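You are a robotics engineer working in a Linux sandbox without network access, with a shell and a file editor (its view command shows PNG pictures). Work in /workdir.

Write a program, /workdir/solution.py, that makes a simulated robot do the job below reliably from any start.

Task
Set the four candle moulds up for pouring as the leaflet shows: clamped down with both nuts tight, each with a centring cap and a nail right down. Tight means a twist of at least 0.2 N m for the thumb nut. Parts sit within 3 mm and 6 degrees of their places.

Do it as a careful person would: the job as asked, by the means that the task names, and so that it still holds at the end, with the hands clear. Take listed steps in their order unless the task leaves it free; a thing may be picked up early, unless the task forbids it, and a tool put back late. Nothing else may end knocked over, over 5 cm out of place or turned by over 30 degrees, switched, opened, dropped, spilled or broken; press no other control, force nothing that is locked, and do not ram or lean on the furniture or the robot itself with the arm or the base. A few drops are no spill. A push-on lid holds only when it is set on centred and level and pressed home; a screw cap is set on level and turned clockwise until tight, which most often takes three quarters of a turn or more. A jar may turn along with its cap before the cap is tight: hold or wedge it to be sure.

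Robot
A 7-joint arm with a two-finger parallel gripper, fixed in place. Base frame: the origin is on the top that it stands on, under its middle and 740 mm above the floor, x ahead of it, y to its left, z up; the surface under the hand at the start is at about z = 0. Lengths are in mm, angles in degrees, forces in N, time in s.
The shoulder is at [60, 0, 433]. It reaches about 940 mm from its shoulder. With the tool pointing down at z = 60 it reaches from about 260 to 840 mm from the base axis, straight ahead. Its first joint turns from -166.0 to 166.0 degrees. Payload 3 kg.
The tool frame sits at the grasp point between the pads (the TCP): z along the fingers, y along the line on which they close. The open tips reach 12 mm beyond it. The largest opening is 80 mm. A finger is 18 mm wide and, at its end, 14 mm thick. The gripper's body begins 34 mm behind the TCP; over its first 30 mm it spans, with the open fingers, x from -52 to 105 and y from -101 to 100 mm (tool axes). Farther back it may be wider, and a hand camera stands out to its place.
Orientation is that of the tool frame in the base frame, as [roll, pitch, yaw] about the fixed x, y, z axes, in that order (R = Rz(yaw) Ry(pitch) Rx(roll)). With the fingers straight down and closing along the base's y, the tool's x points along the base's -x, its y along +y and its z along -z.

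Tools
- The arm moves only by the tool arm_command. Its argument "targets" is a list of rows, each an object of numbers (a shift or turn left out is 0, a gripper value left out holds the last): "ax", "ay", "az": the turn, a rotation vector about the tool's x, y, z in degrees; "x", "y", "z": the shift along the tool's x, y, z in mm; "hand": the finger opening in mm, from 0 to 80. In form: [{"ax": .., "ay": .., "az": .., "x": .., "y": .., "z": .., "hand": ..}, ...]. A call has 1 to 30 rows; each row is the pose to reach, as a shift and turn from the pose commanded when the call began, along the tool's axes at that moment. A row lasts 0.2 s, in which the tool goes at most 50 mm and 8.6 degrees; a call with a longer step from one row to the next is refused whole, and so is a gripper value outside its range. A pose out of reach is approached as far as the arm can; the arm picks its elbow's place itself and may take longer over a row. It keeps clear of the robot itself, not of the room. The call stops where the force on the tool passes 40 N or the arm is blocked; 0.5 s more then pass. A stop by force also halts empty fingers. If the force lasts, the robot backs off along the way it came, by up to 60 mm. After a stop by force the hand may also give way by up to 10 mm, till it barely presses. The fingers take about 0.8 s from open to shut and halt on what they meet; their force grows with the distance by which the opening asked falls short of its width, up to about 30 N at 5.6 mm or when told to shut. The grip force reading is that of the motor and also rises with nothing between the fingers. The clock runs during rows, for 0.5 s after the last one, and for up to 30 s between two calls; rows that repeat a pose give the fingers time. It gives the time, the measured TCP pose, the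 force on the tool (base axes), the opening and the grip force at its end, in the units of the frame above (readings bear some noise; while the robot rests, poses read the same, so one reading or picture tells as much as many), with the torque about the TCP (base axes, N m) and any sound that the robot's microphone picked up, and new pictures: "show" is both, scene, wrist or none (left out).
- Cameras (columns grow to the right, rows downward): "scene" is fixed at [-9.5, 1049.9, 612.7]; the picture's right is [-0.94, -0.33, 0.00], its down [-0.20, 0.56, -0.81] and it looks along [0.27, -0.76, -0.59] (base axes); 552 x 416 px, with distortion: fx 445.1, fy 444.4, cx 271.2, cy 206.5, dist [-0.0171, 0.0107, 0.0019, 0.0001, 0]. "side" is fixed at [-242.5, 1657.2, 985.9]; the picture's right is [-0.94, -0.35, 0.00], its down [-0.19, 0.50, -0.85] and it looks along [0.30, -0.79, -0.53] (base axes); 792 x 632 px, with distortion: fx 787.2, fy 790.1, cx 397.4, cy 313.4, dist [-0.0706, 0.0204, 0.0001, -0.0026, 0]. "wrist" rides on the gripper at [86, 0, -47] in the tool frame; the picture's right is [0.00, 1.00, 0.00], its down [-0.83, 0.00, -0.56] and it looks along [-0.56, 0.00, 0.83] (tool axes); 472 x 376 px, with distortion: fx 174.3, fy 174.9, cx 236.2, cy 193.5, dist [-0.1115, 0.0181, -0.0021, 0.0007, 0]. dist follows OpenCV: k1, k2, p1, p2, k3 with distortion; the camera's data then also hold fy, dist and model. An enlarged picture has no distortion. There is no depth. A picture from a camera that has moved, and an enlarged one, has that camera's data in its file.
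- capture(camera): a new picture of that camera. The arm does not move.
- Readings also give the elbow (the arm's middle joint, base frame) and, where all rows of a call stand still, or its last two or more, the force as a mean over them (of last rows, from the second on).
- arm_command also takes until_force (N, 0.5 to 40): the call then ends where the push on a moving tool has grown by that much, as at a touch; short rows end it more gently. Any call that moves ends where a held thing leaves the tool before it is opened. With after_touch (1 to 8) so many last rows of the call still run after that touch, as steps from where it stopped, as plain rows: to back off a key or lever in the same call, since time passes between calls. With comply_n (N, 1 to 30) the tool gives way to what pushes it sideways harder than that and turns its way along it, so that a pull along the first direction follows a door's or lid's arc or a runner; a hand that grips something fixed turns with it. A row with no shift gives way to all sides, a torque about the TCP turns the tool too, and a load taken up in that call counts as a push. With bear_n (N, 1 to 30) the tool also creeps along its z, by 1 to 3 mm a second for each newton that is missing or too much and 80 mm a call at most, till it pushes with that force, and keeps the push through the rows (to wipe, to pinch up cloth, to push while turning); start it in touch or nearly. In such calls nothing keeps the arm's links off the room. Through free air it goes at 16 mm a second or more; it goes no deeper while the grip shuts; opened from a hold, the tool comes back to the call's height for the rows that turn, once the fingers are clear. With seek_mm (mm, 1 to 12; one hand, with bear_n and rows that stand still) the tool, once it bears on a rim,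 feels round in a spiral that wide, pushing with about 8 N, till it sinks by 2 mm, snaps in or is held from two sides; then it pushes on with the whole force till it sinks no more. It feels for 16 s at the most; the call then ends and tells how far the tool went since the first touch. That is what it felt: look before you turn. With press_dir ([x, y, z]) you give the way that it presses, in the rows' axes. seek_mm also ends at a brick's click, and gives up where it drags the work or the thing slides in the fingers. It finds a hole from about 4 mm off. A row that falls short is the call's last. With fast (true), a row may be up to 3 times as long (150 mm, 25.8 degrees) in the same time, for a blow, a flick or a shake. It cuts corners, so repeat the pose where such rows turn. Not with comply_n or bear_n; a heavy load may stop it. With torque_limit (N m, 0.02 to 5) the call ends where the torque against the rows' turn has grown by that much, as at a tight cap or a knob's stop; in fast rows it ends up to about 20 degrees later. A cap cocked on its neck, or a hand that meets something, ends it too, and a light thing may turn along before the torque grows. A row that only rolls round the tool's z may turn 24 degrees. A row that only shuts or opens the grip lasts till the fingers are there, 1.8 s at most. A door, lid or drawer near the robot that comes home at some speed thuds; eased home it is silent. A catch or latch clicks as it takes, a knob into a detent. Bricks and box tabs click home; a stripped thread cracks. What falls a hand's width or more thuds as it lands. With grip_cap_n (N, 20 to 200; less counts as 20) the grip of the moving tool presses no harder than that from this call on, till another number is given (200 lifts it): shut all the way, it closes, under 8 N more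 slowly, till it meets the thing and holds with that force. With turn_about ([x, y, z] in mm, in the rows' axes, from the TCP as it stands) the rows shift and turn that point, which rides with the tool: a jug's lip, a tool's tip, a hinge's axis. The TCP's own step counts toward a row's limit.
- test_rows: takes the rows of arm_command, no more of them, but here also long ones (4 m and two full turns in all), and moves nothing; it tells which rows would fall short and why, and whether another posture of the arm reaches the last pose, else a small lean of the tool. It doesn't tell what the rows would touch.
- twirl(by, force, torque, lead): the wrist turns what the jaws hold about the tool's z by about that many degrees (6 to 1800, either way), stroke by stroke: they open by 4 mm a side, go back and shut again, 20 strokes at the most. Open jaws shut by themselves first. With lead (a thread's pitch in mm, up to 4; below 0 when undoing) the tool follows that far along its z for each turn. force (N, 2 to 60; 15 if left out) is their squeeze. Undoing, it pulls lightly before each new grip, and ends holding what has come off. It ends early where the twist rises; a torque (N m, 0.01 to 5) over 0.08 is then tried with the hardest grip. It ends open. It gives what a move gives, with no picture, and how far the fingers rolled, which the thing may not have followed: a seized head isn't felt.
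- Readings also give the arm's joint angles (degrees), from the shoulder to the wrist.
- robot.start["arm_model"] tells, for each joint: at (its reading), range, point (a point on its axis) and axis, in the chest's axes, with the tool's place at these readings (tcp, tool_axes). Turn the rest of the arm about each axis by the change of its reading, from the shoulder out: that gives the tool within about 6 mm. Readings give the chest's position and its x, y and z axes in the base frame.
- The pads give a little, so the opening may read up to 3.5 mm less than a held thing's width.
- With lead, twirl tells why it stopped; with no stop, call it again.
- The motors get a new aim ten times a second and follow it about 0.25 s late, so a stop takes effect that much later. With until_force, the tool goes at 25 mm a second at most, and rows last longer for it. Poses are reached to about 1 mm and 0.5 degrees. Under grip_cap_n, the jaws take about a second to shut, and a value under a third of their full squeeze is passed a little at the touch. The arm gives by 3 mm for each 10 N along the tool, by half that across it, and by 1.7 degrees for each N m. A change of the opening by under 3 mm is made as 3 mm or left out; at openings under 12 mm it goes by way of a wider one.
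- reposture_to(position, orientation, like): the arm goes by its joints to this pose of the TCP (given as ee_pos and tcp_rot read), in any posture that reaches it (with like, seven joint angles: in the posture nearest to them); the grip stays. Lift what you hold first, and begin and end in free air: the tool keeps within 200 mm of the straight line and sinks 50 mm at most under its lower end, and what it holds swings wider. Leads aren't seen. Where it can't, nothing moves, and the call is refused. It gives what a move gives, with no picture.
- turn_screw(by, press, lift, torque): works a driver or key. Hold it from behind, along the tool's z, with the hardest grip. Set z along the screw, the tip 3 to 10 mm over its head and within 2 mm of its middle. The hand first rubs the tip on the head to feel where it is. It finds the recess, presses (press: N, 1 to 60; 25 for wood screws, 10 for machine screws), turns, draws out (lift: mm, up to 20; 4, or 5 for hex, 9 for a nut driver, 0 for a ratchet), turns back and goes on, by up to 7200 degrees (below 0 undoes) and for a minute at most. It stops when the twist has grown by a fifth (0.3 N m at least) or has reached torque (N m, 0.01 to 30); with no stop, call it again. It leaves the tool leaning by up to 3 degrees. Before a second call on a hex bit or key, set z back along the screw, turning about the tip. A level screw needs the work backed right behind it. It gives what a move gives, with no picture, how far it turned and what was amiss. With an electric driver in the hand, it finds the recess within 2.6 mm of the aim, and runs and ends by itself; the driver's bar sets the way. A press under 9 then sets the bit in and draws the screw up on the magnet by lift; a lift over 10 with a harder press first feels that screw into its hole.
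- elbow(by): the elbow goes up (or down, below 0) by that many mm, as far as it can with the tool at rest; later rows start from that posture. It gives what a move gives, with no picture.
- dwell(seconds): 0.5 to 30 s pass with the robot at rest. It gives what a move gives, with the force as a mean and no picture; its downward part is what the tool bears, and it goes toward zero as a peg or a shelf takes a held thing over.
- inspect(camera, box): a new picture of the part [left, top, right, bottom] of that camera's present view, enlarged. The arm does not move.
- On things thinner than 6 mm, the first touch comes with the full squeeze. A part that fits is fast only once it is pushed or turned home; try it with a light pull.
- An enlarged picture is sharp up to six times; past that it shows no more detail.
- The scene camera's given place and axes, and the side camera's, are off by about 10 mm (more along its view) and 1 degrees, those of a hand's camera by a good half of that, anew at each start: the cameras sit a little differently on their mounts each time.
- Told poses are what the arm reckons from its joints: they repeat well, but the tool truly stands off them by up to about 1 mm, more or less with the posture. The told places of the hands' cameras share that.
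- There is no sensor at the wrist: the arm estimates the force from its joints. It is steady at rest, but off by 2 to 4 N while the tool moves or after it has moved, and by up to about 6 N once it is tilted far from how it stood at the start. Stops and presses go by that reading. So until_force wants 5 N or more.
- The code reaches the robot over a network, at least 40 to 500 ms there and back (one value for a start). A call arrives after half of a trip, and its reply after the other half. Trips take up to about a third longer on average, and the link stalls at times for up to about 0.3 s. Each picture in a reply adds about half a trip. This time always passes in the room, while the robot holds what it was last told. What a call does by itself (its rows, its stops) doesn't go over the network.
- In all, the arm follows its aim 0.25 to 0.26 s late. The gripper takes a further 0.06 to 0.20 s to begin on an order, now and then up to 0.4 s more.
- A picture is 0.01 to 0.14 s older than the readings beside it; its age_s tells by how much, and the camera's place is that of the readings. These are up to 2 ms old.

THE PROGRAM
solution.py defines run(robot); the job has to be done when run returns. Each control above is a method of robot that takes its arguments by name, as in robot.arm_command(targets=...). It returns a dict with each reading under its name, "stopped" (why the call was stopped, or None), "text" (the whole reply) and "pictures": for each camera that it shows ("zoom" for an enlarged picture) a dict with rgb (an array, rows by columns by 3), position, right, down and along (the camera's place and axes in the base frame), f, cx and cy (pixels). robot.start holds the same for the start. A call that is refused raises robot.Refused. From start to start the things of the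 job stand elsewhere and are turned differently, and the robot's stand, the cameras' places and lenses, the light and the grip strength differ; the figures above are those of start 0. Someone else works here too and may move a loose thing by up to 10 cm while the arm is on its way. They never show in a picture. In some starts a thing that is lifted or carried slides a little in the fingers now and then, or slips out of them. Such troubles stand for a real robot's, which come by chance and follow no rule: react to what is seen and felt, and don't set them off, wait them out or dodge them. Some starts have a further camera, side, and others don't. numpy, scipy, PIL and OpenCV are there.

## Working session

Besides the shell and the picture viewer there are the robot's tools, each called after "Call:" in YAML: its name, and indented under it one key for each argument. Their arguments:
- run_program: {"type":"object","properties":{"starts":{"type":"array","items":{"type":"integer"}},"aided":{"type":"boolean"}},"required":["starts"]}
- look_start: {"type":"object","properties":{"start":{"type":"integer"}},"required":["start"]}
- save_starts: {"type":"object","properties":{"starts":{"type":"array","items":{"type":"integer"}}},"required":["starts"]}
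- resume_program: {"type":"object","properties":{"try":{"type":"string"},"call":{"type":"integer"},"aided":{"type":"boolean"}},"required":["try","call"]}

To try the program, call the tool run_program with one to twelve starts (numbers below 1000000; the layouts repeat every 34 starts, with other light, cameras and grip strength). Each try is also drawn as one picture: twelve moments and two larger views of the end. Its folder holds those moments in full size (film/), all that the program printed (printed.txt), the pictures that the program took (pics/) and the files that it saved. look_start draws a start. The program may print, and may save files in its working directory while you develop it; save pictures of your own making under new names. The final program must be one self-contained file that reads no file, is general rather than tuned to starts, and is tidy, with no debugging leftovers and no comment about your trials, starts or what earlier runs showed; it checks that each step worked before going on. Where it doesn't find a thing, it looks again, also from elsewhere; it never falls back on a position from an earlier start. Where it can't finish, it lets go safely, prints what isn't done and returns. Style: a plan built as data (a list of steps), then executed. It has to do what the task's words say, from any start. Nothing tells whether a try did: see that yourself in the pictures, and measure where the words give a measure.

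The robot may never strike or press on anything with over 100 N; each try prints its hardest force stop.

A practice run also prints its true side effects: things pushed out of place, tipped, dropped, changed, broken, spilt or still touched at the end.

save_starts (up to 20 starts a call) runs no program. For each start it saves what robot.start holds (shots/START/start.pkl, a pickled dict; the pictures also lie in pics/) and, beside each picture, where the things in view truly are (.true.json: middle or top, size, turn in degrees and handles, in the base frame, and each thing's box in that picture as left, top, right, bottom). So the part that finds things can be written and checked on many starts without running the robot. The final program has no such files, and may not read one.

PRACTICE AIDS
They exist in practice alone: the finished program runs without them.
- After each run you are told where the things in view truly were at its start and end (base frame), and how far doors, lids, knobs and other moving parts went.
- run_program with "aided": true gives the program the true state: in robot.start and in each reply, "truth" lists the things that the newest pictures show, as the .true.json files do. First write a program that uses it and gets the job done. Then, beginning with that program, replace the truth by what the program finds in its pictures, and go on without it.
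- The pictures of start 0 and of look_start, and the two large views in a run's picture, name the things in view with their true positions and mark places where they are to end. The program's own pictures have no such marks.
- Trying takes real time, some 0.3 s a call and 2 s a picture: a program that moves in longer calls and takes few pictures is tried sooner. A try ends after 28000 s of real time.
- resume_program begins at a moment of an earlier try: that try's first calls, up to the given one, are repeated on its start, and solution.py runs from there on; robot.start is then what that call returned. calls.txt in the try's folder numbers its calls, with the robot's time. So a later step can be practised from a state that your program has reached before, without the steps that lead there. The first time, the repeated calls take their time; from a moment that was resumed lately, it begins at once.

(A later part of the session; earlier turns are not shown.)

```bash
cd /workdir && cat src/s0_head.py src/s1_geometry.py src/s2_shapes.py src/s3_kinematics.py
```

```text
"""Sets four candle moulds up for pouring, in the order that the leaflet shows.

The parts are found by fitting their edges to the wrist camera's pictures. Each is gripped in a way
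that the arm can reach and that clears the things around, measured again in the hand, lowered by
touch and checked. Lengths are in mm, angles in degrees, forces in N.
"""
import heapq
from contextlib import suppress
from copy import copy
from functools import cached_property, lru_cache, reduce
from itertools import cycle, groupby
from typing import NamedTuple

import cv2
import numpy as np
from numpy.linalg import inv, norm
from scipy.optimize import least_squares
from scipy.spatial import cKDTree
from scipy.spatial.transform import Rotation


class Setback(Exception):
    """An attempt failed in a way that a fresh look and another try may mend."""


class NoWay(Setback):
    """The arm can't make a move; it hasn't begun it."""
# ---------------------------------------------------------------------------------------- geometry

UP = np.array([0.0, 0.0, 1.0])


def pose(rotation, position):
    T = np.eye(4)
    T[:3, :3], T[:3, 3] = rotation, position
    return T


def motion(v):
    """The transform (or a stack of them) for a shift and a rotation vector, six numbers in all."""
    v = np.asarray(v, float)
    T = np.tile(np.eye(4), v.shape[:-1] + (1, 1))
    T[..., :3, :3] = Rotation.from_rotvec(v[..., 3:], degrees=True).as_matrix()
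    T[..., :3, 3] = v[..., :3]
    return T


def motion_of(T):
    return np.r_[T[:3, 3], Rotation.from_matrix(T[:3, :3]).as_rotvec(degrees=True)]


def at(x=0.0, y=0.0, z=0.0, yaw=0.0):
    return motion([x, y, z, 0, 0, yaw])


def pitched(angle):
    return motion([0, 0, 0, 0, angle, 0])


def raised(T, by):
    return at(z=by) @ T


def apply(T, points):
    return np.asarray(points, float) @ T[:3, :3].T + T[:3, 3]


def unit(v):
    return v / np.maximum(norm(v, axis=-1, keepdims=True), 1e-12)


def wrapped(angle, period=360):
    return (angle + period / 2) % period - period / 2


def heading(v):
    return np.degrees(np.arctan2(v[1], v[0]))


def yaw_of(T):
    return heading(T[:3, 0])


def tilt_of(T):
    return np.degrees(np.arccos(np.clip(T[2, 2], -1, 1)))


def flattened(T, z=0):
    return at(*T[:2, 3], z, yaw_of(T))


def grid(*axes):
    return np.stack(np.meshgrid(*axes, indexing="ij"), -1).reshape(-1, len(axes)).astype(float)


def spread(half, step):
    """Evenly spaced values from -half to half, zero among them, at most a step apart."""
    return np.linspace(-half, half, 2 * int(np.ceil(half / step)) + 1)


class Prism:
    """An upright cylinder (size: radius) or block (size: half sides) with holes (x, y, radius)."""

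    def __init__(self, z0, z1, size, centre=(0, 0), holes=()):
        self.z0, self.z1, self.size, self.holes = z0, z1, size, list(holes)
        self.centre = np.array(centre, float)
        self.round = np.isscalar(size)

    def distance(self, points):
        x, y, z = points.T
        dx, dy = x - self.centre[0], y - self.centre[1]
        if self.round:
            d = np.hypot(dx, dy) - self.size
        else:
            d = np.maximum(abs(dx) - self.size[0], abs(dy) - self.size[1])
        for hx, hy, radius in self.holes:
            d = np.maximum(d, radius - np.hypot(x - hx, y - hy))
        return np.maximum(d, np.maximum(self.z0 - z, z - self.z1))

    def crossed(self, points, rays, length):
        """How much material lies on each of these rays."""
        def slab(k, low, high):
            a, b = (low - points[:, k]) / rays[:, k], (high - points[:, k]) / rays[:, k]
            return np.minimum(a, b), np.maximum(a, b)

        def disc(centre, radius):
            q = points[:, :2] - centre
            a, b = (rays[:, :2] ** 2).sum(1), (q * rays[:, :2]).sum(1)
            root = np.sqrt(np.maximum(b * b - a * ((q * q).sum(1) - radius ** 2), 0))
            return (-b - root) / a, (-b + root) / a

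        if self.round:
            spans = [disc(self.centre, self.size)]
        else:
            spans = [slab(k, c - h, c + h) for k, (c, h) in enumerate(zip(self.centre, self.size))]
        enter, leave = 0, length
        for a, b in spans + [slab(2, self.z0, self.z1)]:
            enter, leave = np.maximum(enter, a), np.minimum(leave, b)
        inside = np.maximum(leave - enter, 0)
        for x, y, radius in self.holes if inside.any() else ():
            a, b = disc((x, y), radius)
            inside -= np.maximum(np.minimum(leave, b) - np.maximum(enter, a), 0)
        return inside

    def outline(self, step, least=16):
        """Points and directions along the edges of the cross-section."""
        points, tangents = [], []
        for x, y, radius in self.holes + ([(*self.centre, self.size)] if self.round else []):
            n = max(least, int(2 * np.pi * radius / step))
            a = (np.arange(n) + 0.5) * 2 * np.pi / n
            points.append(np.c_[x + radius * np.cos(a), y + radius * np.sin(a)])
            tangents.append(np.c_[-np.sin(a), np.cos(a)])
        if not self.round:
            corners = self.centre + np.array([[1, 1], [-1, 1], [-1, -1], [1, -1]]) * self.size
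            for a, b in zip(corners, np.roll(corners, -1, 0)):
                n = max(2, int(norm(b - a) / step))
                points.append(a + np.outer((np.arange(n) + 0.5) / n, b - a))
                tangents.append(np.tile(unit(b - a), (n, 1)))
        return np.vstack(points), np.vstack(tangents)

    def skin(self, step):
        """Points all over the sides and the top."""
        rim = self.outline(step, least=6)[0]
        levels = np.linspace(self.z0, self.z1, int((self.z1 - self.z0) / (2 * step)) + 2)
        hx, hy = np.broadcast_to(self.size, 2)
        top = grid(self.centre[0] + spread(hx, 2 * step), self.centre[1] + spread(hy, 2 * step),
                   [self.z1])
        sides = [np.c_[rim, np.full(len(rim), z)] for z in levels]
        return np.vstack(sides + [top[self.distance(top) < 0.01]])


class Shape:
    """A solid made of prisms, with points a step apart along its sharp outer edges."""

    def __init__(self, step, *prisms):
        self.step, self.prisms = step, prisms
        points, tangents = [], []
        for prism in prisms:
            rim, along = prism.outline(step)
            for z in (prism.z0, prism.z1):
                points.append(np.c_[rim, np.full(len(rim), z)])
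                tangents.append(np.c_[along, np.zeros(len(rim))])
        points, tangents = np.vstack(points), np.vstack(tangents)
        across = np.cross(tangents, UP)
        filled = sum(self.distance(points + 0.05 * (a * across + b * UP)) < 0
                     for a in (-1, 1) for b in (-1, 1))
        self.points, self.tangents = points[filled == 1], tangents[filled == 1]
        self.skin = np.vstack([prism.skin(max(step, 4)) for prism in prisms])
        self.middle = UP * (self.skin[:, 2].min() + self.skin[:, 2].max()) / 2
        self.radius = norm(self.skin - self.middle, axis=1).max()

    def distance(self, points):
        return reduce(np.minimum, (prism.distance(points) for prism in self.prisms))

    def resting(self, turn):
        """The pose in which, turned so, it stands on z = 0 with its middle over the origin."""
        x, y, _ = apply(turn, self.middle)
        return at(-x, -y, -apply(turn, self.skin)[:, 2].min()) @ turn

    def hides(self, points, eye):
        length = norm(eye - points, axis=1)
        rays = unit(eye - points + 1e-6)
        hidden = norm(np.cross(self.middle - points, rays), axis=1) < self.radius + 1
        if hidden.any():
            near = points[hidden], rays[hidden], length[hidden]
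            hidden[hidden] = sum(prism.crossed(*near) for prism in self.prisms) > 0.2
        return hidden

    def edges(self, eye):
        """The sharp edges, and the outlines that the round sides have from this eye."""
        points, tangents = [self.points], [self.tangents]
        for prism in self.prisms:
            to_eye = eye[:2] - prism.centre
            n = int((prism.z1 - prism.z0) / self.step)
            if prism.round and n and norm(to_eye) > 1.1 * prism.size:
                levels = prism.z0 + (np.arange(n) + 0.5) / n * (prism.z1 - prism.z0)
                for side in (-1, 1):
                    a = np.radians(heading(to_eye)) + side * np.arccos(prism.size / norm(to_eye))
                    foot = prism.centre + prism.size * np.array([np.cos(a), np.sin(a)])
                    points.append(np.c_[np.tile(foot, (n, 1)), levels])
                    tangents.append(np.tile(UP, (n, 1)))
        return np.vstack(points), np.vstack(tangents)


class Body:
    """A shape at a pose in the base frame."""

    def __init__(self, shape, T):
        self.shape, self.T = shape, T

    @property
    def middle(self):
        return apply(self.T, self.shape.middle)

    @property
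    def skin(self):
        return apply(self.T, self.shape.skin)

    def moved(self, change):
        return Body(self.shape, change @ self.T)

    def distance(self, points):
        return self.shape.distance(apply(inv(self.T), points))

    def overlaps(self, other, depth=2):
        if self.shape is other.shape and norm(self.middle - other.middle) < self.shape.radius / 2:
            return True
        return other.distance(np.vstack([self.skin, (self.skin + self.middle) / 2])).min() < -depth


def around(bodies, margin):
    """Points that enclose these bodies with a margin."""
    points = np.vstack([body.skin[::5] for body in bodies])
    return (points[:, None] + margin * np.vstack([np.eye(3), -np.eye(3)])).reshape(-1, 3)


def clearance(bodies, points):
    """How far each point is from these bodies and from the bench."""
    return reduce(np.minimum, (body.distance(points) for body in bodies), points[:, 2])


def settled(body, bodies):
    """The nearby pose in which a lying rod rests lowest on these bodies."""
    frame, steps = at(*body.middle, heading(body.T[:, 2])), spread(8, 0.5)
    poses = frame @ motion(grid([0], [0], steps, [0], steps, [0])) @ inv(frame) @ body.T
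    points = body.shape.skin @ poses[:, :3, :3].transpose(0, 2, 1) + poses[:, None, :3, 3]
    near = [other for other in bodies if other.distance(body.skin).min() < 15]
    gaps = clearance(near, points.reshape(-1, 3)).reshape(len(poses), -1).min(1)
    return poses[np.argmax(gaps > -0.2)]


def square(centre, half, step, levels=(0,)):
    return grid(centre[0] + spread(half, step), centre[1] + spread(half, step), levels)


def footings(bodies, centre, half, step):
    """Spots in a square round the centre where a thing may lie: on the bench or on a flat body."""
    levels = {round(body.T[2, 3] + prism.z1) for body in bodies if tilt_of(body.T) < 3
              for prism in body.shape.prisms if not prism.round and min(prism.size) > 20}
    spots = square(centre, half, step, [0, *levels])
    return spots[(clearance(bodies, spots - UP) < 0) & (clearance(bodies, spots + 2 * UP) > 0)]


def perches(bodies, centre, half, step, reach):
    """Spots in a square round the centre where a thing may have come to rest on these bodies."""
    cloud, spots = np.vstack([body.skin for body in bodies]), square(centre, half, step)
    for level in (40, 75):
        tree = cKDTree(cloud[cloud[:, 2] > level - 10, :2])
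        spots[tree.query(spots[:, :2], distance_upper_bound=reach)[0] < reach, 2] = level
    return spots[spots[:, 2] > 0]
# ------------------------------------------------------------------------------- the things' shapes

RECESSES = [(x, y) for x in (-37, 37) for y in (-37, 37)]
STUDS = [(-90, 0), (90, 0)]
SLEEVES = [(x, -46) for x in (-67.5, -22.5, 22.5, 67.5)]
BOARD_TOP = 9


def tube(z0, z1, radius, bore, centre=(0, 0)):
    return Prism(z0, z1, radius, centre, [(*centre, bore)])


def block(xs, ys, zs):
    return Prism(*zs, (np.ptp(xs) / 2, np.ptp(ys) / 2), (np.mean(xs), np.mean(ys)))


PLATE = Shape(4, Prism(0, 10, (110, 75)),
              Prism(10, 21, (110, 75), holes=[(*c, 26.75) for c in RECESSES]),
              *[Prism(21, 85, 3.8, c) for c in STUDS], *[Prism(85, 86, 3, c) for c in STUDS])
MOULD = Shape(3, Prism(0, 1.4, 24.6), tube(1.4, 52, 26, 18.9), tube(52, 66.5, 22.5, 18.9),
              tube(66.5, 68, 21, 18.9))
CLAMP = Shape(4, Prism(0, 6, (105, 70), holes=[(*c, 23.5) for c in RECESSES]
                       + [(*c, 4.9) for c in STUDS]), Prism(6, 31, 8.9), Prism(31, 32, 7.7))
NUT = Shape(1.5, tube(0, 1, 8, 5.3), tube(1, 5, 8, 4.3), tube(5, 16, 13.3, 4.3))
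CAP = Shape(2.5, tube(0, 7, 26, 23), tube(7, 11, 26, 20.5),
            Prism(7, 10.2, (21, 3.8), holes=[(0, 0, 4)]), tube(7, 20, 7.5, 2.2),
            tube(20, 23, 7.5, 5.2))
NAIL_HEAD = Shape(1, Prism(98.5, 100, 4.2))
NAIL = Shape(3, Prism(0, 3, (0.2, 0.2)), Prism(3, 98.5, 1.9), *NAIL_HEAD.prisms)
BOARD = Shape(6, Prism(0, BOARD_TOP, (115, 140)))
RACK = Shape(4, *BOARD.prisms, *[tube(BOARD_TOP, 39, 9, 2.6, c) for c in SLEEVES])
LEAFLET = Shape(8, Prism(0, 2, (210, 148)))
STAND = Shape(6, block((-200, 148), (-136, 216), (64, 100)))


def gripper(opening):
    """The fingers and the hand's body in the tool frame."""
    inner = opening / 2
    fingers = [block((-half, half), (side * (inner + a), side * (inner + b)), zs)
               for side in (-1, 1) for half, a, b, zs in
               ((9, 0, 14.5, (-6, 12)), (10.5, 5, 22, (-16, -6)), (10.5, 5, 26.5, (-34, -16)))]
    return fingers + [block((-20, 20), (-101, 101), (-50, -34)),
                      block((-25, 25), (-102, 102), (-75, -50)),
                      block((-32, 32), (-104, 104), (-120, -75))]


HAND_FITTINGS = [block((-52, -20), (-21, 21), (-92, -47)), block((78, 108), (-17, 17), (-60, -43)),
                 block((78, 120), (-17, 17), (-88, -55)), block((25, 90), (-8, 8), (-112, -70))]
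HAND = Shape(30, *gripper(50), *HAND_FITTINGS)


class Kind(NamedTuple):
    """A sort of part."""

    name: str
    shape: Shape
    number: int
    holds: list  # Where the pads may take it: height, width, and how much higher they may sit.
    entry: float  # How deep its seat guides it.
    tilts: tuple  # How it may lie when it has fallen over.
    stages: tuple  # The tilts at which it may be set down on its way to upright.
    keyed: bool = False  # Whether it has a long axis to be lined up.
    drops: tuple = (0,)  # How far above its seat it may be let go.
    slide: float = 0  # How far the fingers may draw it over the ground.
    give: float = 0  # The share of its width by which the fingers may squash it.
    leeway: tuple = (2.5, 2)  # How far beside and above its seat it may be seen once let go.

    def rests(self, tilts, step):
        """Its poses on the ground at these tilts, turned so that its rim goes round by steps."""
        step = np.degrees(1.5 * step / self.shape.radius)
        return [at(yaw=yaw) @ self.shape.resting(pitched(tilt)) for tilt in tilts
                for yaw in np.arange(0, 180 if self.keyed and not tilt % 180 else 360,
                                     step / max(np.sin(np.radians(tilt)), self.keyed, 0.001))]


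CLAMPS = Kind("clamp plate", CLAMP, 1, [(19, 18, 4)], 24, tilts=(6, 15), stages=(0,), keyed=True)
MOULDS = Kind("mould", MOULD, 4, [(62.5, 44.5, 3), (42, 51.5, 1)], 11,
              tilts=(90, 180, 12), stages=(0, 90), give=0.2)
CAPS = Kind("cap", CAP, 4, [(21.5, 14.5, 4.5), (6, 51.5, 8)], 7,
            tilts=(15, 147, 180, 90), stages=(0, 30, 60, 144), keyed=True, slide=26)
NUTS = Kind("nut", NUT, 2, [(12.5, 25, 6), (8, 25, 7)], 11,
            tilts=(14, 32, 50, 70, 90, 180), stages=(0, 106), leeway=(9, 8))
NAILS = Kind("nail", NAIL, 4, [(86.5, 3.7, 1), (83, 3.7, 11)], 78,
             tilts=(89, 82, 74, 66, 56, 45, 18, 9), stages=(90,), drops=(6, 10, 14, 25, 40),
             leeway=(5, 6))
KINDS = [CLAMPS, MOULDS, CAPS, NAILS, NUTS]


class Part(Body):
    def __init__(self, kind, T):
        super().__init__(kind.shape, T)
        self.kind = kind
# -------------------------------------------------------------------------------------- kinematics

SHOULDER = np.array([60.0, 0.0, 433.0])
UPPER_ARM, ELBOW_OFFSET, FOREARM, WRIST_OFFSET, TOOL_LENGTH = 316, 82.5, 384, 88, 207.1
LINKS = [SHOULDER, (0, 0, 0), (0, 0, UPPER_ARM), (ELBOW_OFFSET, 0, 0), (-ELBOW_OFFSET, 0, FOREARM),
         (0, 0, 0), (-WRIST_OFFSET, 0, 0)]
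LIMITS = np.array([[-164, -99, -164, 6, -164, -33, -209], [164, 99, 164, 174, 164, 179, 119]])

# Balls that cover the arm from the elbow on: joint frame (7 is the tool's), x, y, z, radius.
ARM_BALLS = np.array([(2, 0, 0, -80, 62), (3, 0, -55, 0, 60), (3, 0, 55, 0, 60),
                      (4, 0, 0, -300, 60), (4, 0, 0, -220, 60), (4, 0, 55, -150, 45),
                      (4, 0, 80, -80, 35), (4, 0, 70, 0, 55), (5, 0, 0, 0, 52),
                      (6, 0, 0, -35, 48), (6, 0, 0, 20, 48), (6, 0, 0, 70, 46),
                      (6, 0, -60, 80, 32)], float)
HAND_BALLS = np.array([(7, 0, y, z, 30) for y in (-78, -39, 0, 39, 78) for z in (-58, -92)]
                      + [(7, 98, 0, -65, 48), (7, -34, 0, -68, 27)], float)
SHOULDER_BALLS = np.array([(0, 0, 65, 0, 78), (0, 0, 0, 0, 62), (0, 0, -65, 0, 78),
                           (0, 0, -45, -65, 70), (1, 0, 45, 65, 62)], float)
# Upright parts of the robot itself (its column, its foot, its mast): x, y, top, radius.
COLUMNS = np.array([(60, 0, 330, 66), (60, 0, 140, 74), (-20, 0, 160, 78), (-165, 165, 2000, 45)])


def frames_of(joints):
    """For each row of joint angles, the frames of the seven joints and of the tool."""
    q = np.radians(np.atleast_2d(joints))
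    T, frames = np.eye(4), []
    for k, link in enumerate(LINKS):
        i, j = (2, 0) if k % 2 else (0, 1)
        turn = np.tile(pose(np.eye(3), link), (len(q), 1, 1))
        turn[:, i, i] = turn[:, j, j] = np.cos(q[:, k])
        turn[:, j, i], turn[:, i, j] = np.sin(q[:, k]), -np.sin(q[:, k])
        T = T @ turn
        frames.append(T)
    return np.stack(frames + [T @ pose(np.eye(3), TOOL_LENGTH * UP)], 1)


@lru_cache(256)
def deviation(joints, errors):
    """How the hand stands off its told pose if the joints' readings have these errors."""
    told, true = frames_of([joints, np.add(joints, errors)])[:, 7]
    return true @ inv(told)


def room_to_limits(joints):
    return np.minimum(joints - LIMITS[0], LIMITS[1] - joints)


def postures(T):
    """Joint angles that put the tool at T, for every other degree of the last joint."""
    def dot(a, b):
        return (a * b).sum(-1, keepdims=True)

    def angle(a, b, about):
        return np.arctan2(dot(np.cross(a, b), about), dot(a, b))

    x, y, z, position = T[:3].T
    j7, wrist_side, shoulder_side = grid(np.radians(np.arange(*LIMITS[:, 6], 2)),
                                         (-1, 1), (-1, 1)).T[..., None]
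    back = np.cos(j7) * x - np.sin(j7) * y
    wrist = position - TOOL_LENGTH * z + WRIST_OFFSET * back - SHOULDER
    span, wrist = norm(wrist, axis=1, keepdims=True), unit(wrist)
    upper, fore = np.hypot([UPPER_ARM, FOREARM], ELBOW_OFFSET)
    upper_kink, fore_kink = np.arctan2(ELBOW_OFFSET, [UPPER_ARM, FOREARM])
    with np.errstate(invalid="ignore"):
        j4 = (np.pi + upper_kink + fore_kink
              - np.arccos((upper ** 2 + fore ** 2 - span ** 2) / (2 * upper * fore)))
        slant = fore_kink + np.arccos((fore ** 2 + span ** 2 - upper ** 2) / (2 * fore * span))
        a, b = dot(wrist, z), -dot(wrist, back)
        j6 = np.arctan2(b, a) + wrist_side * np.arccos(np.cos(slant) / np.hypot(a, b))
        axis5 = np.cos(j6) * z - np.sin(j6) * back
        axis4 = unit(np.cross(wrist, axis5))
        axis3 = np.cos(j4) * axis5 - np.sin(j4) * np.cross(axis4, axis5)
        j1 = np.arctan2(shoulder_side * axis3[:, 1:2], shoulder_side * axis3[:, :1])
        j2 = shoulder_side * np.arccos(axis3[:, 2:])
        j3 = angle(np.c_[-np.sin(j1), np.cos(j1), 0 * j1], axis4, axis3)
        j5 = angle(axis4, np.cross(z, back), axis5)
        joints = np.degrees(np.c_[j1, j2, j3, j4, j5, wrapped(j6, 2 * np.pi), j7])
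        return joints[(room_to_limits(joints) > 1).all(1)]


def follow(joints, start, goal):
    """The postures that these become as the tool goes straight from start to goal."""
    way = motion_of(inv(start) @ goal)
    n = 1 + int(max(norm(way[:3]) / 15, norm(way[3:]) / 8))
    joints = np.array(joints, float, ndmin=2)
    for share in [*np.arange(1, n + 1) / n, 1, 1]:
        aim, frames = start @ motion(share * way), frames_of(joints)
        tool = frames[:, 7]
        axes = np.stack([frames[:, k, :3, 1 if k % 2 else 2] for k in range(7)], 1)
        levers = tool[:, None, :3, 3] - frames[:, :7, :3, 3]
        jacobian = np.concatenate([np.radians(np.cross(axes, levers)), axes], 2)
        turn = Rotation.from_matrix(aim[:3, :3] @ tool[:, :3, :3].transpose(0, 2, 1))
        miss = np.c_[aim[:3, 3] - tool[:, :3, 3], turn.as_rotvec(degrees=True)]
        square = jacobian.transpose(0, 2, 1) @ jacobian + 1e-3 * np.eye(6)
        joints = joints + (jacobian @ np.linalg.solve(square, miss[..., None]))[..., 0]
    return joints


def ball_centres(frames, balls):
    local = np.c_[balls[:, 1:4], np.ones(len(balls))]
    return np.einsum("nbij,bj->nbi", frames[:, balls[:, 0].astype(int), :3], local)


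def self_clearance(frames):
    """How far the forearm, wrist and hand stay from the rest of the robot."""
    balls = np.vstack([ARM_BALLS, HAND_BALLS])
    centres, radii = ball_centres(frames, balls), balls[:, 4]
    gaps = [np.hypot(norm(centres[..., :2] - (x, y), axis=2), np.maximum(centres[..., 2] - top, 0))
            - radius for x, y, top, radius in COLUMNS]
    shoulder = ball_centres(frames, SHOULDER_BALLS).transpose(1, 0, 2)
    for centre, radius in zip(shoulder, SHOULDER_BALLS[:, 4]):
        gaps.append(norm(centres - centre[:, None], axis=2) - radius)
    return (np.min(gaps, 0) - radii).min(1)
```

```bash
cd /workdir && cat src/s5_planning.py src/s7_bench.py
```

```text
# ---------------------------------------------------------------------------------------- planning

FINGERS_DOWN = np.diag([1.0, -1.0, -1.0, 1.0])
PAD_MIDDLE = 3
TALLEST = 100  # The hand swings above this height, so it misses things that have been moved.
BERTH = 17  # The room that the hand keeps from things as it swings past.
SPARE = 13  # How much wider than a part the fingers open.
SHUT = 1.2  # Fingers that are closer than this hold nothing.
LEANS = np.array([0, 8, 15, 25, 35, 45, 55, 65, 80, 90, 100, 120, 135, 155, 180])


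def grip_pose(height, yaw, lean=0):
    """The tool with its pads at a height on the z axis and its camera toward yaw.

    A lean above zero tips the hand away from the camera's side.
    """
    return at(0, 0, height, yaw) @ FINGERS_DOWN @ pitched(lean) @ at(z=-PAD_MIDDLE)


def lean_of(T):
    return 180 - tilt_of(T)


def is_level(T):
    """Whether the two fingers are at about the same height."""
    return abs(T[2, 1]) < 0.27


class Grasp(NamedTuple):
    cost: float
    T: np.ndarray  # The tool's pose.
    width: float
    least: float  # The fingers haven't got the part if they close further than this.
    leeway: float  # How much higher the pads may sit.
    aside: float = 0  # How far the hand stands off the part, which the closing fingers draw in.

    @property
    def opening(self):
        return self.width + SPARE + 2 * abs(self.aside)


def square_holds(part):
    """Grasps with the pads square on a part, so that it stays as it is."""
    downhill = heading(part.T[2, :2]) if tilt_of(part.T) > 5 else 0
    kind, leans = part.kind, np.unique(wrapped(np.r_[LEANS, -LEANS]))
    least = max((1 - kind.give) * min(width for _, width, _ in kind.holds) - 3, SHUT)
    for rank, (height, width, leeway) in enumerate(kind.holds):
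        shifts = spread(leeway - 0.5, 4) if 45 < tilt_of(part.T) < 160 else [0]
        for yaw, lean, shift in grid(range(0, 360, 15), leans, shifts):
            T = part.T @ grip_pose(height + shift, downhill + yaw, lean)
            yield Grasp(rank + abs(shift) / 10, T, width, least, leeway - abs(shift), kind.slide)


def rough_holds(part):
    """Grasps from any side, which let a part turn as it will; they serve to move it elsewhere."""
    for yaw, lean in grid(np.arange(0, 360, 7.5), (0, 15, -15, 30, -28, 40, 50, 60)):
        T = at(*part.middle) @ grip_pose(0, yaw, lean)
        x, y, _ = abs(apply(inv(T), part.skin)).T
        width = 2 * y[x < 16].max()
        aside = np.clip((79 - SPARE - width) / 2, 0, 26)
        for rise in (0, 5, 9):
            cost = width / 10 + (rise / 6) ** 2
            yield Grasp(cost, raised(T, rise), width, SHUT, 10 - rise, aside)


def grasps(part, holds, bodies):
    """Those of the holds that leave the pads room among these bodies, easiest first."""
    near = [body for body in bodies if body.distance(part.skin).min() < 30] + [part]
    pads, found = np.vstack([piece.skin(4) for piece in gripper(4.5)[0:6:3]]), []
    for hold in holds:
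        if lean_of(hold.T) < 68 and is_level(hold.T):
            rises = np.arange(0, hold.leeway, 0.5)
            points = apply(hold.T, pads + np.sign(pads) * [0, hold.width / 2, 0])
            gaps = clearance(near, (points + rises[:, None, None] * UP).reshape(-1, 3))
            found += [hold._replace(cost=hold.cost + lean_cost(hold.T) + np.sqrt(abs(aside)) / 2,
                                    T=raised(hold.T, rise) @ at(y=aside), aside=aside)
                      for rise in rises[gaps.reshape(len(rises), -1).min(1) > 1.1][:1]
                      for aside in spread(hold.aside, 13)]
    return sorted((grasp for grasp in found if grasp.opening <= 80), key=lambda grasp: grasp.cost)


def lean_cost(T):
    return lean_of(T) / 40 + (lean_of(T) / 60) ** 2


def lowest(T, load=None):
    """The height of the lowest point of the hand and its load, a body posed in the tool frame."""
    return apply(T, np.vstack([HAND.skin, load.skin]) if load else HAND.skin)[:, 2].min()


def aloft(T, load=None):
    """The pose straight above this one from which the hand may swing."""
    return raised(T, max(TALLEST + BERTH + 11 - lowest(T, load), 0))


def shortfall(value, least, ample):
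    """A cost that is 0 from ample up, 1 at least, and infinite below that."""
    return np.where(value < least, np.inf, (np.maximum(ample - value, 0) / (ample - least)) ** 2)


class Space:
    """The free space among a set of bodies; jams are postures to be shunned."""

    def __init__(self, bodies, jams):
        self.cloud, self.jams = np.vstack([body.skin for body in bodies]), jams
        sparse = self.cloud[np.unique(self.cloud // 12, axis=0, return_index=True)[1]]
        self.tree, self.sparse_tree, self.known = cKDTree(self.cloud), cKDTree(sparse), {}

    def near(self, T, middle, radius):
        return apply(inv(T), self.cloud[self.tree.query_ball_point(apply(T, middle), radius)])

    def hand_gaps(self, T, opening):
        """The room left round the fingers, and round the rest of the hand."""
        points = self.near(T, (20, 0, -50), 160)
        points = points[(points[:, 2] < 40) & (points[:, 0] > -80)]
        gaps = []
        for piece in gripper(opening) + HAND_FITTINGS:
            middle = apply(T, (*piece.centre, (piece.z0 + piece.z1) / 2))
            height = middle[2] - abs(T[2, :3]) @ (*piece.size, (piece.z1 - piece.z0) / 2)
            gaps.append(min(piece.distance(points).min(initial=25), height))
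        return min(gaps[:6]), min(gaps[6:])

    def body_gap(self, shape, T):
        return shape.distance(self.near(T, shape.middle, shape.radius + 25)).min(initial=25)

    def arm_gaps(self, frames):
        gaps = self.sparse_tree.query(ball_centres(frames, ARM_BALLS), distance_upper_bound=115)[0]
        return (gaps - ARM_BALLS[:, 4]).min(1) - 3

    def posture_costs(self, joints):
        frames = frames_of(joints)
        awkward = ((np.minimum(joints[:, 1], 0) / 70) ** 2 + (joints[:, 2] / 110) ** 2
                   + (joints[:, 4] / 150) ** 2)
        stretched = shortfall(joints[:, 3], 36, 55)
        flipped = np.interp(abs(joints[:, 4]), (55, 90, 115, 135), (0, 4.5, 4.5, 3.5))
        jammed = sum(4 * (abs(joints - jam)[:, :6].max(1) < 25) for jam in self.jams)
        return (awkward + stretched + flipped + jammed
                + 1.5 * shortfall(room_to_limits(joints), 3, 24).sum(1)
                + 3 * shortfall(self_clearance(frames), 14, 50)
                + 3 * shortfall(self.arm_gaps(frames), 12, 50))

    def ways_through(self, poses):
        """The postures from which the tool can go straight through these poses, and their costs."""
        first = joints = postures(poses[0])
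        cost = np.zeros(len(first))
        for start, goal in zip([None, *poses], poses):
            if not len(cost):
                break
            if start is not None:
                joints = follow(joints, start, goal)
                cost[norm(frames_of(joints)[:, 7, :3, 3] - goal[:3, 3], axis=1) > 1] = np.inf
            cost = cost + self.posture_costs(joints) / len(poses)
            keep = np.isfinite(cost)
            first, joints, cost = first[keep], joints[keep], cost[keep]
        return first, cost

    def hand_cost(self, poses, opening):
        fingers, hand = np.transpose([self.hand_gaps(T, opening) for T in poses])
        return (1.5 * shortfall(fingers, 0.5, 5) + 2 * shortfall(hand, 4, 18)).max()

    def recall(self, method, poses, *arguments):
        """What a method gives for these poses, worked out once for all that are nearly the same."""
        rounded = np.rint(np.array(poses)[:, :3] * [12, 12, 12, 0.7]).astype(int)
        key = method.__name__, rounded.tobytes(), arguments
            self.known[key] = method(poses, *arguments)

    def cheapest(self, options, opening, present, bound=np.inf):
        """The best of these (cost, poses, label) options, as (total cost, posture, label)."""
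        best = (bound, None, None)
        for cost, poses, label in sorted(options, key=lambda option: option[0]):
            if cost < best[0]:
                cost += self.recall(self.hand_cost, poses, opening)
            if cost < best[0]:
                first, costs = self.recall(self.ways_through, poses)
                costs = cost + costs + 0.5 * abs(first - present).max(1, initial=0) / 180
                if costs.min(initial=np.inf) < best[0]:
                    best = (costs.min(), first[costs.argmin()], label)
        return best

    def gap(self, T, opening, load):
        """The room left round a swinging hand and its load."""
        carried = self.body_gap(load.shape, T @ load.T) if load else np.inf
        return min(carried, *self.hand_gaps(T, opening), lowest(T, load) - TALLEST)

    def is_clear(self, start, goal, opening, load):
        """Whether the arm can swing between two postures; it may be tight only near the ends."""
        n = 2 + int(abs(goal - start).max() / 1.2)
        frames = frames_of(np.linspace(start, goal, n))
        for gaps in (self_clearance(frames), self.arm_gaps(frames)):
            if gaps[0] < -20:  # The mast stands in the hollow of the forearm, which the balls fill.
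                gaps = gaps[np.argmax(gaps > 13):]
            if gaps.min() < min(11, gaps[0] - 2):
                return False
        tools, needed = frames[:, 7], BERTH
        for end in tools[[0, -1]]:
            away = norm(tools[:, :3, 3] - end[:3, 3], axis=1)
            needed = np.minimum(needed, self.gap(end, opening, load) - 1 + away / 8)
        return all(self.gap(tools[k], opening, load) >= needed[k]
                   for k in sorted(range(n), key=lambda k: k % 8))

    def stopovers(self, start, goal, opening, load):
        """Postures beside the start of a swing, and above its two ends and its middle."""
        yield from (start + turn * np.eye(7)[0] for turn in (-25, 25)
                    if abs(start[0] + turn) < LIMITS[1, 0])
        level = frames_of([start, goal])[:, 7, 2, 3].max()
        for joints in np.linspace(start, goal, 3):
            T = frames_of(joints)[0, 7]
            for rise, out in grid((5, 35, 70, 120, 190), (0, 50, -50, 120)):
                above = at(*out * unit(T[:2, 3] - SHOULDER[:2]), level + rise - T[2, 3]) @ T
                choices, costs = self.ways_through([above])
                if len(choices) and self.gap(above, opening, load) > BERTH + 1:
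                    yield choices[np.argmin(costs + norm(choices - joints, axis=1) / 10)]

    def route(self, start, goal, opening, load):
        """Postures that lead clear of everything to the goal, over a higher way where need be."""
        if self.is_clear(start, goal, opening, load):
            return [goal]
        nodes = np.array([start, goal, *self.stopovers(start, goal, opening, load)])
        lengths = norm(nodes[:, None] - nodes, axis=2) + 8 * (1 - np.eye(len(nodes)))
        queue, reached = [(0, 0, (0,))], set()
        while queue:
            _, length, way = heapq.heappop(queue)
            end = way[-1]
            if end in reached or end and not self.is_clear(*nodes[list(way[-2:])], opening, load):
                continue
            if end == 1:
                return nodes[list(way[1:])]
            reached.add(end)
            for k in set(range(len(nodes))) - reached:
                longer = length + lengths[end, k]
                heapq.heappush(queue, (longer + lengths[k, 1], longer, (*way, k)))
        raise NoWay("the arm has no clear way there")
# --------------------------------------------------------------------------------------- the bench

# Shares of a thing's edges that have to be seen where it is thought to be.
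FAINT, POSSIBLE, LIKELY, SURE, CERTAIN = 0.35, 0.42, 0.5, 0.6, 0.68
ORIGIN = np.eye(4)


class Bench:
    """What is known of the things round the robot, and the looking that keeps it true."""

    def __init__(self, arm):
        self.arm = arm
        self.fixtures, self.boards, self.fences = [Body(STAND, ORIGIN)], [], []
        self.plate, self.fitted, self.loose = None, {}, []
        self.yard = None  # Spots among the kit and just before it, to set parts down on.
        self.search_sides = cycle([(-70, 70), (0, 150), (-130, 20), (-30, 110), (-100, 130)])

    @property
    def assembly(self):
        return [self.plate, *self.fitted.values()] if self.plate else []

    def bodies(self, *without):
        return [body for body in self.fixtures + self.boards + self.assembly + self.loose
                if body not in without]

    def space(self, *without):
        return Space(self.bodies(*without) + self.fences, self.arm.jams)

    def stock(self, kind):
        return [part for part in self.loose if part.kind is kind]

    def missing(self, kind):
        parts = [*self.loose, *self.fitted.values(), self.arm.load]
        return kind.number - sum(part.kind is kind for part in parts if part)

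    def free_spots(self, part):
        """A few other level spots with room for a part, far from tall things and in easy reach."""
        bodies, cloud = self.bodies(part), self.space(part).cloud
        spots = self.yard[norm((self.yard - part.middle)[:, :2], axis=1) > 50]
        spots = np.vstack([spots, spots + BOARD_TOP * UP])
        rim = Prism(0, 1, part.shape.radius + 8).skin(8) * [1, 1, 0]
        for size, height in ((1, -1), (1, 2), (1.5, 14)):
            gaps = clearance(bodies, (spots[:, None] + size * rim + height * UP).reshape(-1, 3))
            spots = spots[(height * gaps.reshape(-1, len(rim)) > 0).all(1)]
        room = cKDTree(cloud[abs(cloud[:, 2] - 80) < 45, :2]).query(spots[:, :2])[0]
        ease = np.minimum(room, 160) - abs(norm((spots - SHOULDER)[:, :2], axis=1) - 450) / 4
        return spots[peaks(ease, spots, 90, 4)]

    def travel(self, joints):
        if joints is None:
            raise NoWay("the arm can't get there")
        self.arm.rise()
        for stage in self.space().route(self.arm.joints, joints, self.arm.opening, self.arm.load):
            self.arm.swing(stage)

    def stand_over(self, point, distance, side):
        """Brings the camera over a point; side 0 has it look from the robot's side."""
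        self.arm.rise()
        if not self.arm.load:
            self.arm.set_opening(80)
        sight_line = self.arm.mount[:3, 3] + distance * pitched(-20)[:3, 2]
        side += heading(SHOULDER - point)
        options = []
        for yaw, lean in grid(spread(165, 15), (0, 15, -15, 30, -30)):
            T = at(*point, side + yaw) @ FINGERS_DOWN @ pitched(lean) @ at(*-sight_line)
            options.append((abs(yaw) / 40 + abs(lean) / 20, [T], None))
        self.travel(self.space().cheapest(options, self.arm.opening, self.arm.joints)[1])

    def tour(self, point, distance, sides):
        """Stops the camera over a point at each of these sides that the arm can get to."""
        for side in sides:
            with suppress(NoWay):
                self.stand_over(point, distance, side)
                yield

    def spot_plate(self):
        """Finds the cooling plate roughly, with whichever camera shows it."""
        spots = square(SHOULDER, 850, 7)
        spots = spots[abs(norm((spots - SHOULDER)[:, :2], axis=1) - 500) < 350]
        rests = [at(yaw=yaw) for yaw in range(0, 180, 6)]
        for name in sorted(self.arm.cameras):
            found = sightings([self.arm.glance(name)], [Body(PLATE, ORIGIN)], rests, spots, 7,
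                              most=3, rise=15)
            if found and found[0][0] > 0.58:
                self.plate = Body(PLATE, flattened(found[0][1]))
                return
        self.arm.lift(50)
        raise Setback("no camera shows the cooling plate")

    def riders(self, base):
        """The plate or a board, with all that is on it."""
        parts = [part for part in self.loose if base.distance([part.middle * [1, 1, 0] + UP]) < 0]
        return (self.assembly if base is self.plate else [base]) + parts

    def shift(self, base, T):
        change = flattened(T) @ inv(base.T)
        for body in self.riders(base):
            body.T = change @ body.T

    def trace(self, base, views, half, rise=0):
        """Where these views show the plate or a board, within half of where it was, if they do."""
        found = sightings(views, [body.moved(inv(base.T)) for body in self.riders(base)],
                          [at(yaw=yaw_of(base.T) + yaw) for yaw in spread(60, 3)],
                          square(base.middle, half, 5), 5, self.fixtures, most=4, rise=rise)
        return [T for share, T in found[:1] if share > POSSIBLE]

    def circle(self):
        """Takes the camera round, high over the plate, and stops at three sides."""
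        for side in (-110, 0, 110):
            yield from self.tour(apply(self.plate.T, (side / 2, 0, 0)), 400, [side])

    def review(self):
        """Finds the plate and the boards again, as someone may have moved them."""
        bases = [self.plate, *self.boards]
        views = [[self.arm.look(around([base], 100)) for base in bases] for _ in self.circle()]
        for base, its_views in zip(bases, zip(*views)):
            for T in self.trace(base, its_views, 130):
                self.shift(base, T)

    def find_boards(self, views):
        self.boards = []
        for shape, period in ((RACK, 360), (BOARD, 180)):
            rests = [at(yaw=yaw) for yaw in range(0, period, 4)]
            spots = square(self.plate.middle, 360, 6)
            spots = spots[self.fixtures[0].distance(spots + 80 * UP) > 60]
            found = [Body(shape, flattened(T)) for share, T in
                     sightings(views, [Body(shape, ORIGIN)], rests, spots, 6, self.bodies())
                     if share > POSSIBLE]
            found = [board for board in found if not any(map(board.overlaps, self.bodies()))]
            if not found:
                raise Setback("a board of parts wasn't found")
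            self.boards.append(found[0])

    def fence_off(self, views):
        """Keeps the arm off the leaflet, the walls and whatever lies beyond the boards."""
        rack = self.boards[0].T
        corners = apply(inv(rack), np.vstack([board.skin for board in self.boards]))
        (left, front, _), (right, back, _) = corners.min(0), corners.max(0)
        self.yard = apply(rack, grid(np.arange(left + 40, right, 20),
                                     np.arange(front - 90, back, 20), [0]))
        lean = motion([0, 0, 0, 62, 0, 0])
        slope = Shape(8, block((left, right), (0, 300), (-1, 0)))
        beyond = [block((left - 300, right + 230), (back + 210, back + 220), (0, 900)),
                  block((right + 220, right + 230), (front - 500, back + 220), (0, 900)),
                  block((right + 100, right + 220), (front - 60, back), (0, 100)),
                  block((left - 300, left - 110), (front, back), (0, 50))]
        self.fences = [Body(slope, rack @ at(y=back + 25) @ lean), Body(Shape(10, *beyond), rack)]
        rests = [at(yaw=yaw_of(rack) + yaw) @ LEAFLET.resting(lean) for yaw in spread(21, 3)]
        spots = apply(rack, grid(np.arange(left, right, 8), back + np.arange(30, 160, 8), [0]))
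        self.fences += [Body(LEAFLET, T) for share, T in
                        sightings(views, [Body(LEAFLET, ORIGIN)], rests, spots, 8, most=4)[:1]
                        if share > CERTAIN]

    def align(self, views, half, least):
        """Fits the wrist camera to these views of the plate, and checks that they then agree."""
        sights = [(view, T) for view in views for T in self.trace(self.plate, [view], half, 10)]
        if len(sights) < 2:
            raise Setback("the cooling plate isn't where it seemed to be")
        calibrate(self.arm.camera, self.plate, sights, self.fixtures)
        if support([view for view, _ in sights], [self.plate], self.fixtures) < least:
            raise Setback("the pictures of the cooling plate don't agree")

    def map_out(self):
        """Finds the plate and the boards, fits the wrist camera, and gives views of the boards."""
        arm, wide, close, tiles = self.arm, [], [], []
        self.plate, self.boards, self.fences, self.loose = None, [], [], []
        arm.camera.reset()
        arm.lift(max(330 - arm.T[2, 3], 1))
        self.spot_plate()
        for _ in self.circle():
            wide.append(arm.enlarge([0, 0, *arm.camera.size]))
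            close.append(arm.look(around([self.plate], 50)))
        self.align(close, 80, SURE)
        self.find_boards(wide)
        self.fence_off(wide)
        for _ in self.tour(self.plate.T[:3, 3], 215, (120, 0, -120)):
            close.append(arm.look(around([self.plate], 10)))
        for board, sides in zip(self.boards, ((-70, 70), (70, -70))):
            for _ in self.tour(board.T[:3, 3], 330, sides):
                close.append(arm.look(around([self.plate], 10)))
                tiles += arm.look_closely(around([board], 35))
        self.align(close, 10, CERTAIN)
        for board in self.boards:
            change, share = locate(tiles, [board], board.T, [12, 12, 0, 0, 0, 3],
                                   [3, 3, 0, 0, 0, 1], self.fixtures, step=3)
            if share < FAINT:
                raise Setback("a board of parts isn't where it seemed to be")
            board.T = change @ board.T
        return tiles

    def survey(self):
        """Finds the whole kit."""
        tiles = self.map_out()
        spots = np.vstack([footings(self.bodies(), board.middle, 190, 3) for board in self.boards])
        for kind in KINDS:
            self.take_stock(kind, tiles, spots, trusted=SURE)
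            if sum(map(self.missing, KINDS[:KINDS.index(kind) + 1])) > 3:
                raise Setback("too many parts are missing from the boards")

    def part_at(self, kind, T):
        """A part as it is seen; a lying nail, whose shadow belies its height, is laid down."""
        if kind is NAILS and abs(tilt_of(T) - 90) < 9:
            T = settled(Body(NAIL, T), self.bodies())
        return Part(kind, T)

    def rating(self, part, views):
        """How well these views bear a part out.

        It should rest on something, and a nail mustn't be a stretch of some longer edge.
        """
        others = self.bodies(part)
        gap = clearance(others, part.skin).min()
        if gap < -4 or any(part.overlaps(other, 4) for other in others):
            return -1
        share = support(views, [part], others)
        if part.kind is NAILS:
            slides = np.array([part.T @ at(z=by) @ inv(part.T) for by in (-50, 50)])
            head = ratings(views, [Body(NAIL_HEAD, part.T)], ORIGIN[None], 0.5, others + [part])[0]
            beyond = ratings(views, [part], slides, 0.2).max()
            share = min(0.08 + share, 0.45 + share - beyond, 0.2 + head)
        return share - 0.03 * np.clip(abs(gap) - 1.5, 0, 6)

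    def candidates(self, kind, views, spots, step, tilts, least, guesses):
        """The parts that these views seem to show, with their ratings; the fullest fit is first."""
        model, others = Body(kind.shape, ORIGIN), self.bodies()
        bare = [view.without(others) for view in views]
        found = sightings(bare, [model], kind.rests(tilts, step), spots, step, others,
                          most=10 + 4 * self.missing(kind), rise=21 * any(tilts))
        poses = [*guesses, *(T for _, T in found)]
        if any(tilts):
            poses += [T @ at(*2 * kind.shape.middle) @ pitched(180) for T in poses]
        parts = []
        for T in poses:
            change, _ = locate(views, [model.moved(T)], T @ at(*kind.shape.middle),
                               [2, 2, 6, 0, 0, 0], [2, 2, 2, 3, 3, 3 * kind.keyed], others, 2, 1)
            parts.append(self.part_at(kind, change @ T))
        shares = [self.rating(part, views) for part in parts]
        sizes = [sum(len(view.edges_of([part], others)[0]) for view in views) for part in parts]
        middles = np.array([part.middle for part in parts])
        best = peaks(shares * np.sqrt(sizes), middles, 0.7 * kind.shape.radius, 8)
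        return [(shares[k], parts[k]) for k in best if shares[k] > least]

    def take_stock(self, kind, views, spots, guesses=(), trusted=1):
        """Searches these views for the missing parts of a kind: standing ones, then fallen ones.

        Each is examined from near by, unless it stands and is rated over trusted.
        """
        standing = [0]
        if kind is NAILS:
            standing = []
            guesses = [*guesses, *(self.boards[0].T @ at(*sleeve, BOARD_TOP) for sleeve in SLEEVES)]
        for tilts, least in ((standing, SURE), ([0, *kind.tilts], POSSIBLE)):
            found = self.candidates(kind, views, spots, 3, tilts, least, guesses)
            for share, part in found[:self.missing(kind) + 2]:
                if self.missing(kind) and not any(map(part.overlaps, self.loose)):
                    plain = tilts is standing and share > trusted
                    self.loose += [part] if plain else self.examine(part)
            if not self.missing(kind):
                return

    def examine(self, part):
        """Looks at a supposed part from near by; gives it, as it lies, in a list if it is there."""
        kind, radius = part.kind, part.shape.radius
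        views = [self.arm.look(around([part], 15 + radius / 3))
                 for _ in self.tour(part.middle, 170 + radius, (-100, 0, 100))]
        step = max(1.5, radius / 25)
        area = part.middle, 6 + radius / 2, step
        spots = np.vstack([square(*area, [part.skin[:, 2].min()]), footings(self.bodies(), *area)])
        found = self.candidates(kind, views, spots, step, [0, *kind.tilts], LIKELY, [part.T])
        spins = [Part(kind, best.T @ at(yaw=yaw))
                 for _, best in found[:1] for yaw in spread(90 * (kind is CAPS), 3)]
        return heapq.nlargest(1, spins, lambda spun: support(views, [spun], self.bodies()))

    def search(self, kind, guesses=()):
        """Looks for missing parts: where one was lost, over the kit, and then all round it."""
        places = [T[:3, 3] for T in (self.arm.clue, self.plate.T, *(b.T for b in self.boards))]
        places = [places[k] * [1, 1, 0] for k in peaks(-norm(places - places[0], axis=1),
                                                       np.array(places)[:, :2], 50, 4)]
        for distance in (330, 430):
            sides = next(self.search_sides)
            for centre in places:
                views = [view for _ in self.tour(centre, distance, sides)
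                         for view in self.arm.look_closely(square(centre, distance / 2, 50))]
                area = self.bodies(*self.fixtures), centre, 0.6 * distance, 3
                spots = np.vstack([footings(*area), perches(*area, 0.7 * kind.shape.radius)])
                self.take_stock(kind, views, spots, guesses)
                if not self.missing(kind):
                    return
            self.review()

    def sight(self, part):
        """Corrects a loose part's pose from where the hand is; forgets it if it is gone."""
        last, turn, fallen = part.T, np.degrees(2 / part.shape.radius), tilt_of(part.T) > 5
        tip = 5 if fallen and part.kind is not NAILS else 0.7
        turn *= fallen or part.kind.keyed
        for level in (0, BOARD_TOP):
            if not fallen and abs(last[2, 3] - level) < 4:
                part.T = raised(last, level - last[2, 3])
        view = self.arm.look(around([part], 12))
        change, share = locate([view], [part], at(*part.middle), [6, 6, 0, 0, 0, turn],
                               [3, 3, 0.3, tip, tip, turn], self.bodies(part))
        if share < LIKELY:
            self.review()
            if norm(motion_of(inv(last) @ part.T)) < 5:
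                self.loose.remove(part)
                self.arm.clue = last
            raise Setback(f"the {part.kind.name} isn't where it was")
        part.T = change @ part.T
        return part.T @ inv(last)

    def sight_assembly(self, view, place):
        """Corrects the plate's pose from a view of a place on it; gives the change there."""
        views, others = [view], self.bodies(*self.assembly)
        for widen in (len(view.edges_of(self.assembly, others)[0]) < 130, True):
            if widen:
                views = [view, self.arm.look(around(self.assembly, 10))]
            change, share = locate(views, self.assembly, place, [4, 4, 0, 0, 0, 1],
                                   [2, 2, 1, 0, 0, 0.4], others)
            if share > POSSIBLE:
                self.shift(self.plate, change @ self.plate.T)
                return change
        self.review()
        raise Setback("the cooling plate isn't where it was")
```

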